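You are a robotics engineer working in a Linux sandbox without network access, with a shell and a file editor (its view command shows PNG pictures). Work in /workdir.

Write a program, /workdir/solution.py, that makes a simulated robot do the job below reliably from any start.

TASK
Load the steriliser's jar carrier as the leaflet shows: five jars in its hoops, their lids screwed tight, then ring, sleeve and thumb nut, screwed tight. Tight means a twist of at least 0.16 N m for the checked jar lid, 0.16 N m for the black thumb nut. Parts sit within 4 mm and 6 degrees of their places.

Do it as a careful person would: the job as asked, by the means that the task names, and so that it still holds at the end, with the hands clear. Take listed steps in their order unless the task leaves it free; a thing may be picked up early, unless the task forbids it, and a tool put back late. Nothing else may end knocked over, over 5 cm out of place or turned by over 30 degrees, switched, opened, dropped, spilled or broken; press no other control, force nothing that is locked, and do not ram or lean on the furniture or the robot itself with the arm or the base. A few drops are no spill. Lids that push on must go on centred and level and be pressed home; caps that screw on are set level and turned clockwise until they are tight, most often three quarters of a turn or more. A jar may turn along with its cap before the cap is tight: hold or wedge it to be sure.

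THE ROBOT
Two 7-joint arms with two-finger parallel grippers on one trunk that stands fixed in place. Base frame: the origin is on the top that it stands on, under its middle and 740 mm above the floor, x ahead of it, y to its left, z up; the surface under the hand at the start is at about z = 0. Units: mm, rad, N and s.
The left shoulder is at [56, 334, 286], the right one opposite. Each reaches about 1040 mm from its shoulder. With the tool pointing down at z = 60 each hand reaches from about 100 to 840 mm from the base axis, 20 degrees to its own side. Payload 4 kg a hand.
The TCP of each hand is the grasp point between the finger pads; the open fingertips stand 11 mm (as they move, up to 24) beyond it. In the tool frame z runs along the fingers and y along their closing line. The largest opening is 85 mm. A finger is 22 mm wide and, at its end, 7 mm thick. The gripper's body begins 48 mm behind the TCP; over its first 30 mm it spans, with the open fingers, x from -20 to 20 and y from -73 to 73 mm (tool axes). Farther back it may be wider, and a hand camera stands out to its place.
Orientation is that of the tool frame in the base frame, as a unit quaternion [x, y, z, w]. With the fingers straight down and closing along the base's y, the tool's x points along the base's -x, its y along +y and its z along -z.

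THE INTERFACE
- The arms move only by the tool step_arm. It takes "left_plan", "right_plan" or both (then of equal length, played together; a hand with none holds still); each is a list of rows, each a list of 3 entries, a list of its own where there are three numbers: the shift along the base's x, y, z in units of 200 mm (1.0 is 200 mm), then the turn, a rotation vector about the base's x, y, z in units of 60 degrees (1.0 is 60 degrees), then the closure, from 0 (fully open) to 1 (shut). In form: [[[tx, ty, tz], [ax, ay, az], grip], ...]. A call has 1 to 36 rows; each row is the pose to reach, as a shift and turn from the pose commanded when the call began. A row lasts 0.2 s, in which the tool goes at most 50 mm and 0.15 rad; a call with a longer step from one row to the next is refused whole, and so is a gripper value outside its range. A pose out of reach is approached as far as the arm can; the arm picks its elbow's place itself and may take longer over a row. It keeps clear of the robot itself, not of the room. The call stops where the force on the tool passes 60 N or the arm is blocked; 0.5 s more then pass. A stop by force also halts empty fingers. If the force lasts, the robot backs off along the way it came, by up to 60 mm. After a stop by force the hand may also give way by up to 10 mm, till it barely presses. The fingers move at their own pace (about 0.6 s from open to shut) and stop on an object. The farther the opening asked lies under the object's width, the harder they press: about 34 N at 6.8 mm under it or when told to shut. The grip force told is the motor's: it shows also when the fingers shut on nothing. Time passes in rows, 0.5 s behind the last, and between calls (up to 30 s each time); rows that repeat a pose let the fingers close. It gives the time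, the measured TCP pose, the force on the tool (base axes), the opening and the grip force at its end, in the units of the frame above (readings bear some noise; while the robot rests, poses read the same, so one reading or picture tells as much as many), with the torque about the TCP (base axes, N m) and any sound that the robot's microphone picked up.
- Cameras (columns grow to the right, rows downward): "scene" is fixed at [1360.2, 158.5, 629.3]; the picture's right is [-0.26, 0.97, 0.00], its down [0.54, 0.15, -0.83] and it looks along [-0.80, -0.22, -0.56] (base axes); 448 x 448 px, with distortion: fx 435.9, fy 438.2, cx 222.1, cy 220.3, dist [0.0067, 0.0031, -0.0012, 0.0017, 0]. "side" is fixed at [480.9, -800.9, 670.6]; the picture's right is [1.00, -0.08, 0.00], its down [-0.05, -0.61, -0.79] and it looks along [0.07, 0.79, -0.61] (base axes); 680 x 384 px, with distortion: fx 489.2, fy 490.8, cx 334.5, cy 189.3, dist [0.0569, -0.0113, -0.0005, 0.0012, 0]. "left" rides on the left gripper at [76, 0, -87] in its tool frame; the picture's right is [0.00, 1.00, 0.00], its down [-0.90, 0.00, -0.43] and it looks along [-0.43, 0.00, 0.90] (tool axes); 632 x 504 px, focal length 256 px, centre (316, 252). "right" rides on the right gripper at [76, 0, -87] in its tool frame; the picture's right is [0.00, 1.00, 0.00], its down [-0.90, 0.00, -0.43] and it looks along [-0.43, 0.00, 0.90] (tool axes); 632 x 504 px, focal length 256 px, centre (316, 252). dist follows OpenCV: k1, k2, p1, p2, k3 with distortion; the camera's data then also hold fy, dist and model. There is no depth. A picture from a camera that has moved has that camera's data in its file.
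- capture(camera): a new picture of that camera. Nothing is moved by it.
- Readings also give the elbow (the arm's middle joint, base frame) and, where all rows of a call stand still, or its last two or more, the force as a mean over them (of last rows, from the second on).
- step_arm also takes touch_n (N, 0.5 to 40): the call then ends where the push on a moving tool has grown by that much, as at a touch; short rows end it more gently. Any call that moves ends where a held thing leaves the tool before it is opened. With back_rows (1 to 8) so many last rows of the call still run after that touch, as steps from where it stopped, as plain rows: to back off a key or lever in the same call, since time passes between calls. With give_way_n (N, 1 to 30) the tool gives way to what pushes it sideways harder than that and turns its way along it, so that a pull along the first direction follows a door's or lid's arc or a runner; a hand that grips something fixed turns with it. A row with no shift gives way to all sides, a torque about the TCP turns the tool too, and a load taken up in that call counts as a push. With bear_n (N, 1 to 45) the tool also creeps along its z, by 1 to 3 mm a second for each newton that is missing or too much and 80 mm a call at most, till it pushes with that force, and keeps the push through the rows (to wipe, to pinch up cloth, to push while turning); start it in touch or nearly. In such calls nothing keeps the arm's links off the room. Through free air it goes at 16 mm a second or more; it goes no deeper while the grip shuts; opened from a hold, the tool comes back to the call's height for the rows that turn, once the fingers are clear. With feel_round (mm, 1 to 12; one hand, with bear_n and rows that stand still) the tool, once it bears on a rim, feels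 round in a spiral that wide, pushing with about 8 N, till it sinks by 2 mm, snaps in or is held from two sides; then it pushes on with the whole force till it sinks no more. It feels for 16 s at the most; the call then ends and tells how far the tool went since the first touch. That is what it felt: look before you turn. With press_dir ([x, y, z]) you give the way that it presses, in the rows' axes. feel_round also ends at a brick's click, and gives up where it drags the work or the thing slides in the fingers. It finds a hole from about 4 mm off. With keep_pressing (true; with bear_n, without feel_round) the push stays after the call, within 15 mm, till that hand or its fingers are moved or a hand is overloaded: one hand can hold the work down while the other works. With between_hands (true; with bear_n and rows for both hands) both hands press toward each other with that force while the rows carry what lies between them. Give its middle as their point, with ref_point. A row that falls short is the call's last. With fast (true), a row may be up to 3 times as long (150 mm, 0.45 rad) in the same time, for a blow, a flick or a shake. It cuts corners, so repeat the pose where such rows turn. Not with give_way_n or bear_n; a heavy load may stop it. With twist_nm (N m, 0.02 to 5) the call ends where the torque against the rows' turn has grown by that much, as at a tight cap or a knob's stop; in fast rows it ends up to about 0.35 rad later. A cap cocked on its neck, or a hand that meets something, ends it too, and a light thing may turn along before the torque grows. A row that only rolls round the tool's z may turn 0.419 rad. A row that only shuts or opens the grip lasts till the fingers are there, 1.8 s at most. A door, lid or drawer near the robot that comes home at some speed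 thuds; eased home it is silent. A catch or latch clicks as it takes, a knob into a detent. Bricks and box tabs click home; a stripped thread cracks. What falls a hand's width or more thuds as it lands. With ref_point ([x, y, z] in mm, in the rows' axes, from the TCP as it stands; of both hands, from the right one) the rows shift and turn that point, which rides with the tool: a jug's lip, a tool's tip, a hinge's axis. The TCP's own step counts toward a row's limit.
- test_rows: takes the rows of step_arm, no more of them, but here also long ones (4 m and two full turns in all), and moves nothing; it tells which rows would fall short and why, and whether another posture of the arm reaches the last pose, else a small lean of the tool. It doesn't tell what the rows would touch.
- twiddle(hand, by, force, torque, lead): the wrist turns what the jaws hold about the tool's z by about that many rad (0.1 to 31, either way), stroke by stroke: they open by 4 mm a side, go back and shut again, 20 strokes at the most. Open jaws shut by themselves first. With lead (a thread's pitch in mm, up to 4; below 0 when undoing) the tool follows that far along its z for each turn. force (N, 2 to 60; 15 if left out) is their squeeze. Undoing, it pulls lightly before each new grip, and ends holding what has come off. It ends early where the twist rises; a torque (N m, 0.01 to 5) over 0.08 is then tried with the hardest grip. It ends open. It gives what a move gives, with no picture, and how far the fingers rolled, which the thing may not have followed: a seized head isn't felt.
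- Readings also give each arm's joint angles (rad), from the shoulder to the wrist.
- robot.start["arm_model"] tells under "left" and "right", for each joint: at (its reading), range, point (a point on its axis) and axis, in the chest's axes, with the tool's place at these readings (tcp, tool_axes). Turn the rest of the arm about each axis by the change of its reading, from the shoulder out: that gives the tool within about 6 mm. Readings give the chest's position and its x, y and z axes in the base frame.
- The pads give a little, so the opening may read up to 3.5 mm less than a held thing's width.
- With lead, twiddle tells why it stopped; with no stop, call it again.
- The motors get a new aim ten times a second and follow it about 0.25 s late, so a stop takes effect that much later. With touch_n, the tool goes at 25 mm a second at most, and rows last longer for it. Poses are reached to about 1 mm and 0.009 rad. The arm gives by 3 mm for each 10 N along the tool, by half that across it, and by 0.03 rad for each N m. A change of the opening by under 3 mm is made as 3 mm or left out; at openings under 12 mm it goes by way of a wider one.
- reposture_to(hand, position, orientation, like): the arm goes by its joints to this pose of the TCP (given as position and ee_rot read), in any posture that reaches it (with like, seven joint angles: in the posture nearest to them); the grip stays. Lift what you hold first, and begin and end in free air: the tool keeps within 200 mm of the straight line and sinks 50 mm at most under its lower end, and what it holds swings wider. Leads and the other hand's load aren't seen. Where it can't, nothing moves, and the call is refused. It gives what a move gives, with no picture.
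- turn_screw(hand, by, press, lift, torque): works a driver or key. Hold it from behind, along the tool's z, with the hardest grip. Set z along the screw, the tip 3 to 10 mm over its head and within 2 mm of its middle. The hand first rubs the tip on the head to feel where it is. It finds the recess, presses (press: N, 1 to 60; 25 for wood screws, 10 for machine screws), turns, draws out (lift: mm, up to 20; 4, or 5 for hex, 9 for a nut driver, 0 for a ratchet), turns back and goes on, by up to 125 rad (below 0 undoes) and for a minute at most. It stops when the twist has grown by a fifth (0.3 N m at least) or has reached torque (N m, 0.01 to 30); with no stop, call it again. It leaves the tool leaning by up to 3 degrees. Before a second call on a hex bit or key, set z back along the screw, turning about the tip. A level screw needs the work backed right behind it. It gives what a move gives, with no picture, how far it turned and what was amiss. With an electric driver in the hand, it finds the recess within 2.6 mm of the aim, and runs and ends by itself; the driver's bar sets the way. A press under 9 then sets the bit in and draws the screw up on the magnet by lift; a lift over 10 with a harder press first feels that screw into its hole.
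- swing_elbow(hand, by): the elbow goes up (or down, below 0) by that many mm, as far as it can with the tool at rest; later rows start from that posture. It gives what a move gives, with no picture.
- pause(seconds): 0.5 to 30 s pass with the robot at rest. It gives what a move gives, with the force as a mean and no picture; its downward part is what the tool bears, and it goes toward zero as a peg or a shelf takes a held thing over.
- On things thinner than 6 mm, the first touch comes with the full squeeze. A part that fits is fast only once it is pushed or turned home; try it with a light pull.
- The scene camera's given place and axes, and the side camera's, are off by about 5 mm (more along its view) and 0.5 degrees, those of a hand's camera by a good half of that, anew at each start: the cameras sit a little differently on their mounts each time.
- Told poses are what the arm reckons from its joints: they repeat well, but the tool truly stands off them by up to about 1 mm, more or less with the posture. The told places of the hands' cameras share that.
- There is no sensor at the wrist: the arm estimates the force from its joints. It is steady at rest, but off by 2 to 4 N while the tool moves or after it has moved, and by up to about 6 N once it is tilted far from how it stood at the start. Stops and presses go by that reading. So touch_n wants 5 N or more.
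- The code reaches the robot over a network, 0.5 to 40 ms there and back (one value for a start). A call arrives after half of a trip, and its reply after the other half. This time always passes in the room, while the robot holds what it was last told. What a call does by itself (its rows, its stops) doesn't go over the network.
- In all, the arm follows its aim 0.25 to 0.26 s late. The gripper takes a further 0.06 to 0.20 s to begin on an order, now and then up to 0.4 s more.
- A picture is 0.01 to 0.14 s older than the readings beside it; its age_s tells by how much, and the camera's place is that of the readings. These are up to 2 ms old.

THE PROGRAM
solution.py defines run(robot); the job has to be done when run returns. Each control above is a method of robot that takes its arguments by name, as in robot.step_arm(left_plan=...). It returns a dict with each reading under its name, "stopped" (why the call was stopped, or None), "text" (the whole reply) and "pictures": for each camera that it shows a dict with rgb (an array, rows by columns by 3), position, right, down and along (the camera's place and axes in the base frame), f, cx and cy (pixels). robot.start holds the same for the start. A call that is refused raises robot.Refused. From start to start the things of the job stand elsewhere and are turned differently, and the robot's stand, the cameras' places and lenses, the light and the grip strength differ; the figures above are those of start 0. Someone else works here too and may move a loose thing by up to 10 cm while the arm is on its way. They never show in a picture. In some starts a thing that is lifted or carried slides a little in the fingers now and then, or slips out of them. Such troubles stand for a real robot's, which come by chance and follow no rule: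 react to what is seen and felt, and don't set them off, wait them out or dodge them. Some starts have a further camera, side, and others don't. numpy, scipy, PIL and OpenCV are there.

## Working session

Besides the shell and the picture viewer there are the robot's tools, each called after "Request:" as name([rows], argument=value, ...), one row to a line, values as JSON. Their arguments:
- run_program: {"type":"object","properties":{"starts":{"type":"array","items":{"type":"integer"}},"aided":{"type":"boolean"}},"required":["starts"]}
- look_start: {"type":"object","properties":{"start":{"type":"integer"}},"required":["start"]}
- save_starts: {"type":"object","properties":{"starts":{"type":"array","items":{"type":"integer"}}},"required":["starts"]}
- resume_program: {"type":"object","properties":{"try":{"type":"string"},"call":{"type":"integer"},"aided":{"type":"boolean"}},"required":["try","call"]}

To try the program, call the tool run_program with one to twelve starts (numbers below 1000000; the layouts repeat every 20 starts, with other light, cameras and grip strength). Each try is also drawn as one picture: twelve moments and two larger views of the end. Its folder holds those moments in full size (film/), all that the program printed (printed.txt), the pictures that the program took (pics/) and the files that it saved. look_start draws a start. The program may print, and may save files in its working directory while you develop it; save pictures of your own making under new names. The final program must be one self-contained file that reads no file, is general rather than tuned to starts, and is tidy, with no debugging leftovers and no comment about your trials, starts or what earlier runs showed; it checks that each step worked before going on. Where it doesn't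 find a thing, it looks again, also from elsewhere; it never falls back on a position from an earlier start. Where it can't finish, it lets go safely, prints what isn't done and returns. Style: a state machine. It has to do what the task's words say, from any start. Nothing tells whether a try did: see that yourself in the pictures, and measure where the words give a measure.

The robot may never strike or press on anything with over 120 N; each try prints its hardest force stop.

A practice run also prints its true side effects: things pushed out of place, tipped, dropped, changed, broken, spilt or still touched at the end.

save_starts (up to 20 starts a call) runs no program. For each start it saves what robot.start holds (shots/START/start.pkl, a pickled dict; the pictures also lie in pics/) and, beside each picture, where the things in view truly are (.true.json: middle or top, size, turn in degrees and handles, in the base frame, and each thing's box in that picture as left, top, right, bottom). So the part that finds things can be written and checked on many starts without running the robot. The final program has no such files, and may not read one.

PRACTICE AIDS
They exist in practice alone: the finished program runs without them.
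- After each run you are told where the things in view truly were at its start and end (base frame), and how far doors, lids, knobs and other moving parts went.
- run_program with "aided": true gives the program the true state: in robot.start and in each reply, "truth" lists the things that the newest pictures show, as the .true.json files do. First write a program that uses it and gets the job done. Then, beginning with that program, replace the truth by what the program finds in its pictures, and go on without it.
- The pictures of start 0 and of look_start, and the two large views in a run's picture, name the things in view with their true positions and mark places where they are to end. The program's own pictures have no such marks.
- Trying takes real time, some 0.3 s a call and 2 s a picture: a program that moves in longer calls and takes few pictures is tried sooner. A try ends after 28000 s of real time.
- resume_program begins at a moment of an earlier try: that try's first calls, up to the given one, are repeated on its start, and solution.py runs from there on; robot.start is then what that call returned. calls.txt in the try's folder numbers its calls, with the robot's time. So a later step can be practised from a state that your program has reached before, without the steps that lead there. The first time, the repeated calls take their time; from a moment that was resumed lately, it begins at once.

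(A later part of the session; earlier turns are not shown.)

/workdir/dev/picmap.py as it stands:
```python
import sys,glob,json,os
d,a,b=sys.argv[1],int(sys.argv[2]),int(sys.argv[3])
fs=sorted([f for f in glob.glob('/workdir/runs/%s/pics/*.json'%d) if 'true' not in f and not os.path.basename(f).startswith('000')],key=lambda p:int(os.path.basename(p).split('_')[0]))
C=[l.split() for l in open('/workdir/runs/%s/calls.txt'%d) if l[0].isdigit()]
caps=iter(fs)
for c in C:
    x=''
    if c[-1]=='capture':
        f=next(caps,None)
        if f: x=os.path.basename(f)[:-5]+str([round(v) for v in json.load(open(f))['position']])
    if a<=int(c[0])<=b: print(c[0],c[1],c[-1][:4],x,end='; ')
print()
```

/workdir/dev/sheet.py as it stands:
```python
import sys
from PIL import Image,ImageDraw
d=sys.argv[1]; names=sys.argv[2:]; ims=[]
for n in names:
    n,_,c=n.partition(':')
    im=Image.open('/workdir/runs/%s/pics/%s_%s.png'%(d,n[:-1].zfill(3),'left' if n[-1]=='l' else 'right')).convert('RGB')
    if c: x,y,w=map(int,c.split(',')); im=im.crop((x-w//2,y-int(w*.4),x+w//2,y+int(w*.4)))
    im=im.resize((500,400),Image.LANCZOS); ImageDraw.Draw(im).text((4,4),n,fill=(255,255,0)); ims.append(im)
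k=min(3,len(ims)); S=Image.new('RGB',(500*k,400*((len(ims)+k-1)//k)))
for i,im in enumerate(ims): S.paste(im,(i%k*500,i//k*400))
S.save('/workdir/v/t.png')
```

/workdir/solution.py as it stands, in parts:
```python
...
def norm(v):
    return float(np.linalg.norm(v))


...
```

View /workdir/runs/063_start364/film.png

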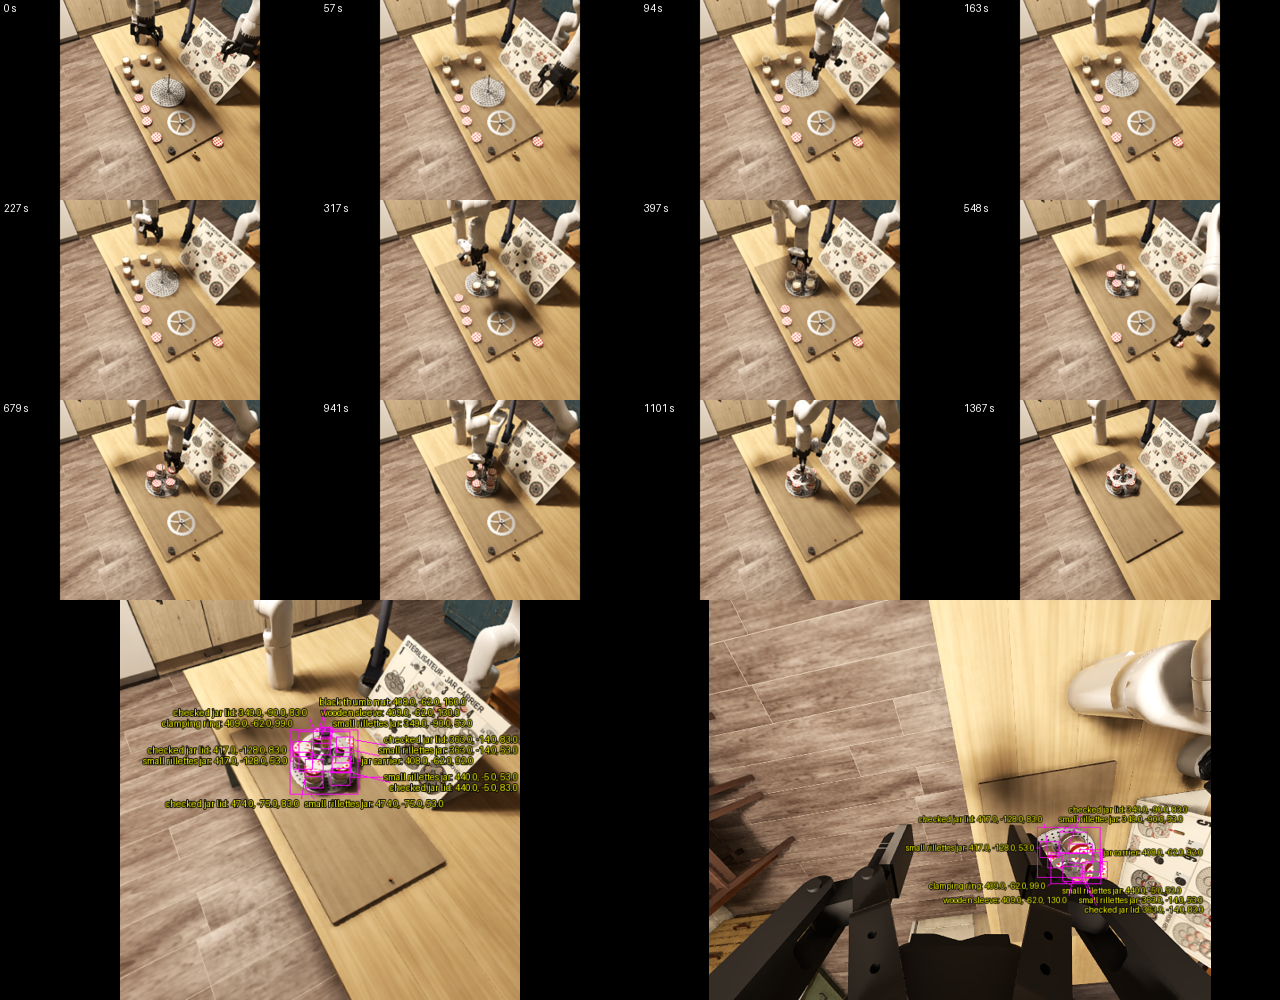

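```bash
cd /workdir && for s in 360 363 364; do echo == $s; python3 dev/picmap.py 063_start$s 1 60 | tr ';' '\n' | grep capt | tr '\n' ';'; echo; done; echo == 371; python3 dev/picmap.py 063_start371 1 700 | tr ';' '\n' | grep capt | awk '{print $2,$4,$5,$6}' | tr '\n' ';'
```

```text
== 360
 6 25.4 capt 009_right[518, -329, 396]; 8 34.0 capt 012_right[521, -318, 393]; 10 37.1 capt 014_right[483, -164, 408]; 13 48.3 capt 019_left[516, 245, 395]; 15 56.8 capt 022_left[550, 320, 389]; 18 64.0 capt 026_left[560, 167, 406]; 20 78.3 capt 029_left[370, -39, 301]; 22 85.0 capt 032_left[512, -49, 301]; 24 91.5 capt 035_left[483, 118, 302]; 26 92.8 capt 037_left[437, 100, 327]; 28 93.9 capt 039_left[521, 86, 326]; 30 100.0 capt 042_left[517, 288, 394]; 32 107.0 capt 045_left[547, 330, 389]; 34 108.9 capt 047_left[570, 156, 406]; 37 119.0 capt 051_right[541, -340, 396]; 39 126.8 capt 054_right[505, -307, 393]; 41 128.8 capt 056_right[450, -142, 407]; 43 132.9 capt 058_right[445, -160, 302]; 45 139.6 capt 061_right[491, -26, 302]; 47 146.0 capt 063_right[322, -11, 302]; 51 171.2 capt 069_left[345, -87, 302]; 53 177.9 capt 071_left[485, -112, 301]; 55 184.4 capt 074_left[474, 57, 301]; 58 215.1 capt 078_right[405, -122, 302]; 60 216.0 capt 080_right[488, -108, 302];
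== 363
 6 26.7 capt 008_right[518, -331, 396]; 8 35.3 capt 011_right[522, -318, 394]; 10 38.3 capt 013_right[484, -166, 407]; 13 49.5 capt 018_left[516, 245, 395]; 15 58.0 capt 021_left[549, 319, 389]; 19 67.1 capt 026_left[560, 166, 406]; 21 81.3 capt 029_left[418, -19, 301]; 23 88.0 capt 032_left[560, -15, 301]; 25 94.5 capt 035_left[515, 149, 301]; 27 95.8 capt 037_left[476, 131, 327]; 29 96.7 capt 039_left[560, 116, 326]; 31 102.5 capt 042_left[516, 288, 394]; 33 109.6 capt 045_left[546, 330, 389]; 35 111.6 capt 047_left[570, 156, 406]; 38 121.6 capt 051_right[542, -341, 395]; 40 129.4 capt 054_right[506, -307, 393]; 42 131.5 capt 056_right[450, -143, 408]; 44 135.5 capt 058_right[462, -85, 302]; 46 142.1 capt 061_right[493, 53, 302]; 48 148.6 capt 063_right[324, 48, 302]; 51 173.1 capt 068_left[358, -24, 302]; 53 179.8 capt 070_left[499, -32, 302]; 55 186.2 capt 073_left[468, 135, 301]; 58 222.5 capt 077_right[415, -47, 303]; 60 223.4 capt 079_right[499, -32, 302];
== 364
 6 25.7 capt 008_right[518, -331, 395]; 8 34.3 capt 011_right[521, -318, 393]; 10 37.4 capt 013_right[484, -166, 407]; 13 48.7 capt 018_left[516, 244, 395]; 15 57.2 capt 021_left[549, 319, 389]; 19 66.3 capt 026_left[560, 166, 407]; 21 80.6 capt 029_left[372, -42, 301]; 23 87.3 capt 032_left[513, -51, 301]; 25 93.9 capt 035_left[484, 115, 302]; 27 95.9 capt 037_left[504, 98, 326]; 29 97.0 capt 039_left[421, 84, 327]; 31 104.4 capt 042_left[516, 288, 395]; 33 111.5 capt 045_left[546, 330, 388]; 35 113.4 capt 047_left[570, 156, 407]; 38 123.5 capt 051_right[541, -341, 396]; 40 131.3 capt 054_right[506, -308, 392]; 42 133.3 capt 056_right[450, -144, 408]; 44 137.7 capt 058_right[419, -161, 302]; 46 144.4 capt 061_right[460, -25, 302]; 48 150.9 capt 063_right[290, -17, 302]; 52 176.0 capt 069_left[313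, -82, 301]; 54 182.8 capt 071_left[451, -112, 301]; 56 189.3 capt 074_left[447, 57, 301]; 59 220.1 capt 078_right[375, -121, 302];
== 371
25.1 008_right[518, -330, 396];33.5 011_right[522, -318, 393];36.5 013_right[484, -164, 408];47.5 018_left[516, 244, 395];56.0 021_left[549, 320, 388];63.3 025_left[560, 165, 406];77.8 028_left[372, -37, 302];84.5 031_left[514, -46, 302];90.9 034_left[484, 120, 302];98.8 038_right[478, -105, 302];105.4 041_right[516, 31, 303];111.9 044_right[346, 36, 302];131.9 047_right[398, -10, 302];133.0 049_right[452, 55, 302];136.7 052_right[491, -131, 268];137.8 054_right[452, -154, 213];142.1 059_right[451, -153, 158];145.8 061_right[344, 55, 205];154.6 069_right[453, 54, 302];155.6 071_right[398, -10, 302];159.8 075_right[248, -54, 268];160.8 077_right[226, -93, 213];165.2 081_right[227, -94, 158];173.4 087_right[391, 16, 328];174.5 089_right[318, -26, 327];179.7 092_right[511, -276, 396];185.6 094_right[550, -330, 393];187.4 096_right[557, -163, 408];196.5 100_left[516, 274, 395];204.1 103_left[528, 330, 389];206.7 105_left[593, 118, 406];211.3 107_left[496, 48, 301];212.2 109_left[413, 34, 301];246.3 114_right[431, -69, 302];247.2 116_right[515, -54, 302];255.0 121_right[421, -109, 267];256.2 123_right[420, -64, 213];260.6 127_right[423, -64, 158];263.8 129_right[445, 26, 205];273.1 137_right[478, 55, 302];274.0 139_right[532, -9, 302];278.5 142_right[408, -218, 268];279.7 144_right[386, -178, 212];283.8 149_right[386, -178, 158];289.6 151_right[561, 87, 206];298.9 159_right[499, 46, 303];299.8 161_right[528, -34, 302];303.9 164_right[497, -319, 268];305.1 166_right[485, -274, 212];309.5 170_right[486, -274, 158];312.7 172_right[542, -114, 206];321.6 180_right[499, -68, 302];322.7 182_right[528, 11, 302];331.6 187_right[387, -274, 237];332.6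 189_right[361, -234, 184];346.4 199_right[443, -215, 267];347.4 201_right[411, -183, 212];351.7 206_right[412, -183, 158];356.1 208_right[596, 17, 206];365.4 215_right[527, -32, 303];366.3 217_right[499, 47, 303];376.5 224_right[600, -236, 231];377.5 226_right[623, -197, 176];381.3 230_right[623, -197, 122];385.6 232_right[444, 26, 207];425.3 264_right[516, -53, 302];426.2 266_right[516, 32, 302];431.5 271_right[638, -184, 232];432.5 273_right[671, -153, 177];437.0 277_right[671, -152, 122];440.0 279_right[530, -129, 209];480.1 311_right[432, -67, 303];481.0 313_right[515, -52, 302];493.1 318_left[414, 32, 301];494.0 320_left[498, 48, 301];500.2 324_left[694, 400, 218];501.2 326_left[662, 369, 165];505.5 331_left[662, 368, 109];510.3 333_left[344, 56, 207];550.4 363_left[476, 54, 302];551.3 365_left[531, -10, 301];565.0 372_right[806, -142, 214];566.1 374_right[816, -88, 170];570.4 377_right[773, -150, 222];571.5 379_right[800, -105, 173];586.5 390_right[531, -12, 302];587.6 392_right[476, -76, 303];592.8 397_right[655, -132, 231];593.9 399_right[688, -99, 177];598.2 403_right[688, -100, 122];601.2 405_right[597, 17, 208];641.6 436_right[528, 12, 303];642.5 438_right[499, -68, 303];653.9 443_left[745, -13, 245];654.9 445_left[773, 32, 198];681.2 458_right[702, -102, 232];682.3 460_right[714, -58, 178];686.8 464_right[714, -59, 122];690.0 466_right[534, -19, 210];729.9 497_right[498, -68, 303];731.0 499_right[414, -54, 302];751.7 505_left[500, -10, 298];752.6 507_left[501, 36, 243];814.4 539_right[429, -15, 300];815.4 541_right[473, -28, 245];875.5 566_left[511, 70, 298];876.4 568_left[477, 42, 243];937.6 594_right[490, -82, 299];938.7 596_right[489, -38, 244];991.1 623_left[546, -13, 299];992.8 625_left[504, 1, 243];1030.3 647_right[516, -52, 302];1031.2 649_right[517,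 33, 302];1040.1 652_left[453, 55, 302];1041.1 654_left[526, 13, 301];1046.0 658_left[657, 194, 246];1047.2 660_left[614, 183, 192];1051.1 664_left[613, 183, 137];1054.7 666_left[444, 63, 309];1068.5 674_left[526, 13, 301];1069.6 676_left[453, 55, 301];1075.4 680_left[682, 308, 242];1076.4 682_left[726, 320, 188];1081.7 686_left[726, 319, 132];1086.8 688_left[483, 62, 316];1097.1 695_left[413, 32, 301];1098.0 697_left[497, 47, 301];1106.4 701_left[781, 70, 234];1107.7 703_left[787, 125, 191];1128.3 715_left[755, 153, 237];1129.4 717_left[723, 185, 182];1133.9 721_left[724, 185, 127];1137.7 723_left[518, 43, 298];1336.1 738_left[530, -11, 301];1337.0 740_left[476, -76, 301];
```

```bash
cd /workdir && python3 dev/sheet.py 063_start371 77r 81r 87r 89r 123r 129r; python3 - <<'E'
import numpy as np
R={360:((438,-65,45),[(392,-18),(449,-130),(467,-5),(504,-74),(380,-94)],(439,-65,44)),
361:((535,61,45),[(601,52),(487,108),(563,119),(546,-4),(477,31)],(535,62,45)),
362:((497,-45,91),[(431,-46),(478,-109),(552,-82),(549,-5),(476,17)],(497,-45,91)),
363:((448,11,43),[(457,-56),(389,-18),(481,69),(514,-1),(404,59)],(448,11,45)),
364:((408,-62,43),[(474,-75),(349,-90),(440,-5),(417,-128),(363,-14)],(409,-62,42)),
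365:((431,-46,45),[(497,-55),(372,-76),(384,2),(460,14),(443,-110)],(432,-45,43)),
366:((486,-130,90),[(540,-169),(466,-191),(466,-66),(539,-91),(419,-128)],(487,-129,90)),
367:((464,-11,45),[(529,-22),(475,-76),(494,49),(418,35),(405,-41)],(464,-10,46)),
368:((464,-10,45),[(404,-40),(476,-75),(495,50),(530,-19),(418,38)],(465,-9,45)),
369:((506,-103,135),[(460,-148),(447,-72),(536,-163),(516,-37),(572,-91)],(505,-103,-153)),
370:((463,-11,45),[(530,-21),(406,-41),(475,-77),(416,36),(493,49)],(464,-12,-28)),
371:((464,-10,45),[(494,49),(530,-20),(418,35),(405,-40),(475,-75)],(464,-10,44))}
for s,(c,J,r) in R.items():
    a=np.radians(c[2]+90+72*np.arange(5)); H=np.array(c[:2])+66*np.c_[np.cos(a),np.sin(a)]
    e=[np.linalg.norm(H-j,axis=1).min() for j in J]
    print(s,'worst jar %.1f mm'%max(e),'ring %.1f mm'%np.hypot(r[0]-c[0],r[1]-c[1]),'%d deg'%((r[2]-c[2]+36)%72-36))
E
cmp solution.py runs/063_start371/solution.py && echo same file as run; cat runs/062_*/printed.txt runs/063_*/printed.txt | grep -v "^The carrier" | cut -c1-60 | sort | uniq -c; grep -l shifted runs/062_*/printed.txt runs/063_*/printed.txt | wc -l; grep -l "did not close" runs/062_*/printed.txt runs/063_*/printed.txt | wc -l
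```

```text
360 worst jar 1.6 mm ring 1.0 mm -1 deg
361 worst jar 2.1 mm ring 1.0 mm 0 deg
362 worst jar 1.3 mm ring 0.0 mm 0 deg
363 worst jar 1.8 mm ring 0.0 mm 2 deg
364 worst jar 1.3 mm ring 1.0 mm -1 deg
365 worst jar 2.1 mm ring 1.4 mm -2 deg
366 worst jar 2.2 mm ring 1.4 mm 0 deg
367 worst jar 1.2 mm ring 1.0 mm 1 deg
368 worst jar 1.7 mm ring 1.4 mm 0 deg
369 worst jar 1.9 mm ring 1.0 mm 0 deg
370 worst jar 1.9 mm ring 1.4 mm -1 deg
371 worst jar 1.8 mm ring 0.0 mm -1 deg
same file as run
      1 carry: the left hand did not get where it was sent (stopped 
      1 carry: the right hand did not get where it was sent (stopped
      4 fetch: the jar is no longer where it was
      1 fetch: the left fingers did not close on the lid
      2 fetch: the lid is no longer where it was
      1 fetch: the right fingers did not close on the jar
      1 fetch: the right fingers did not close on the lid
      1 fetch: the ring is no longer where it was
      1 fetch: the sleeve is no longer where it was
      5 insert: the lid has shifted in the fingers
      3 insert: the nut has shifted in the fingers
      3 survey: the carrier is no longer where it was
6
3
```

View /workdir/v/t.png

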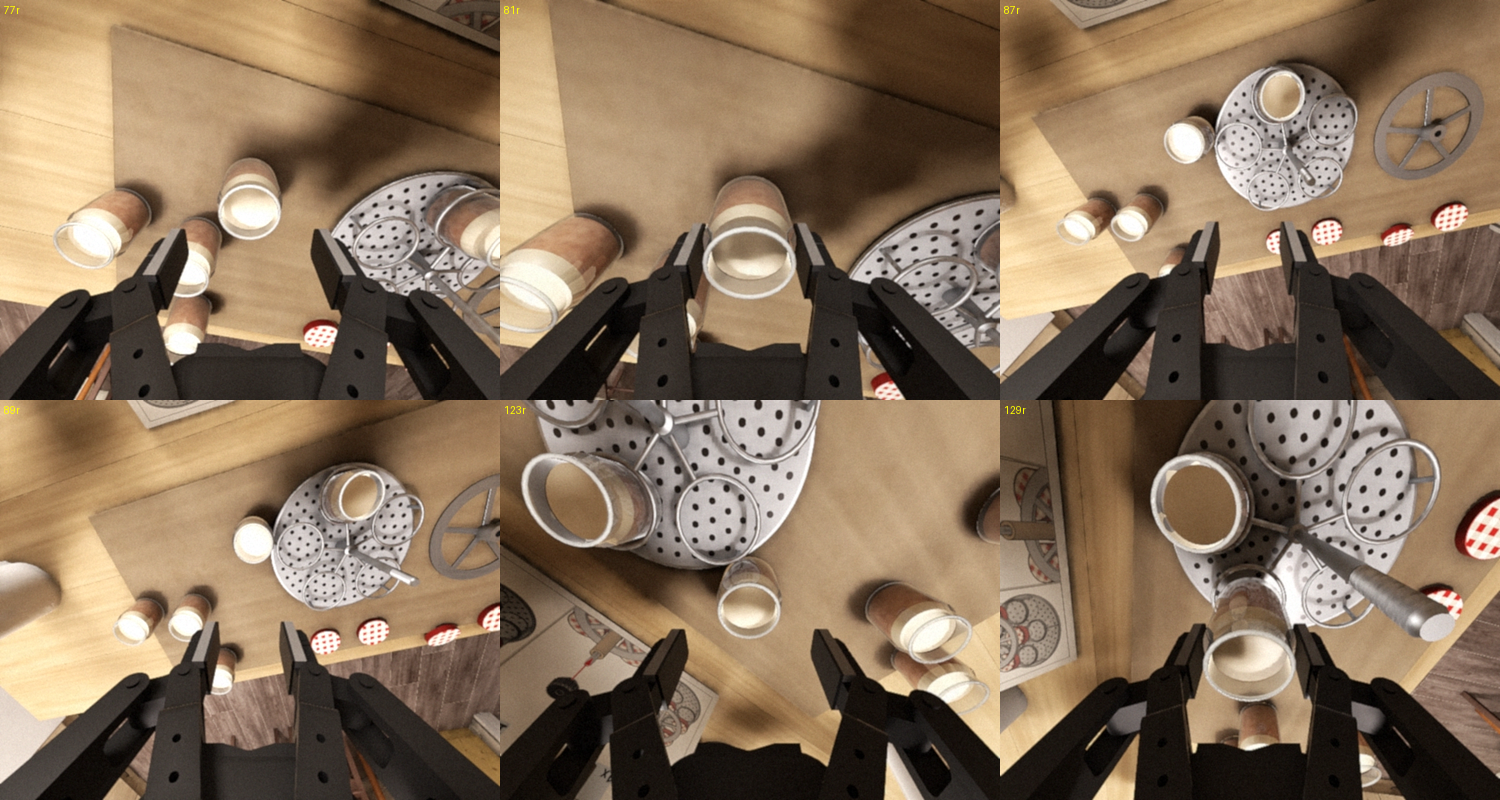

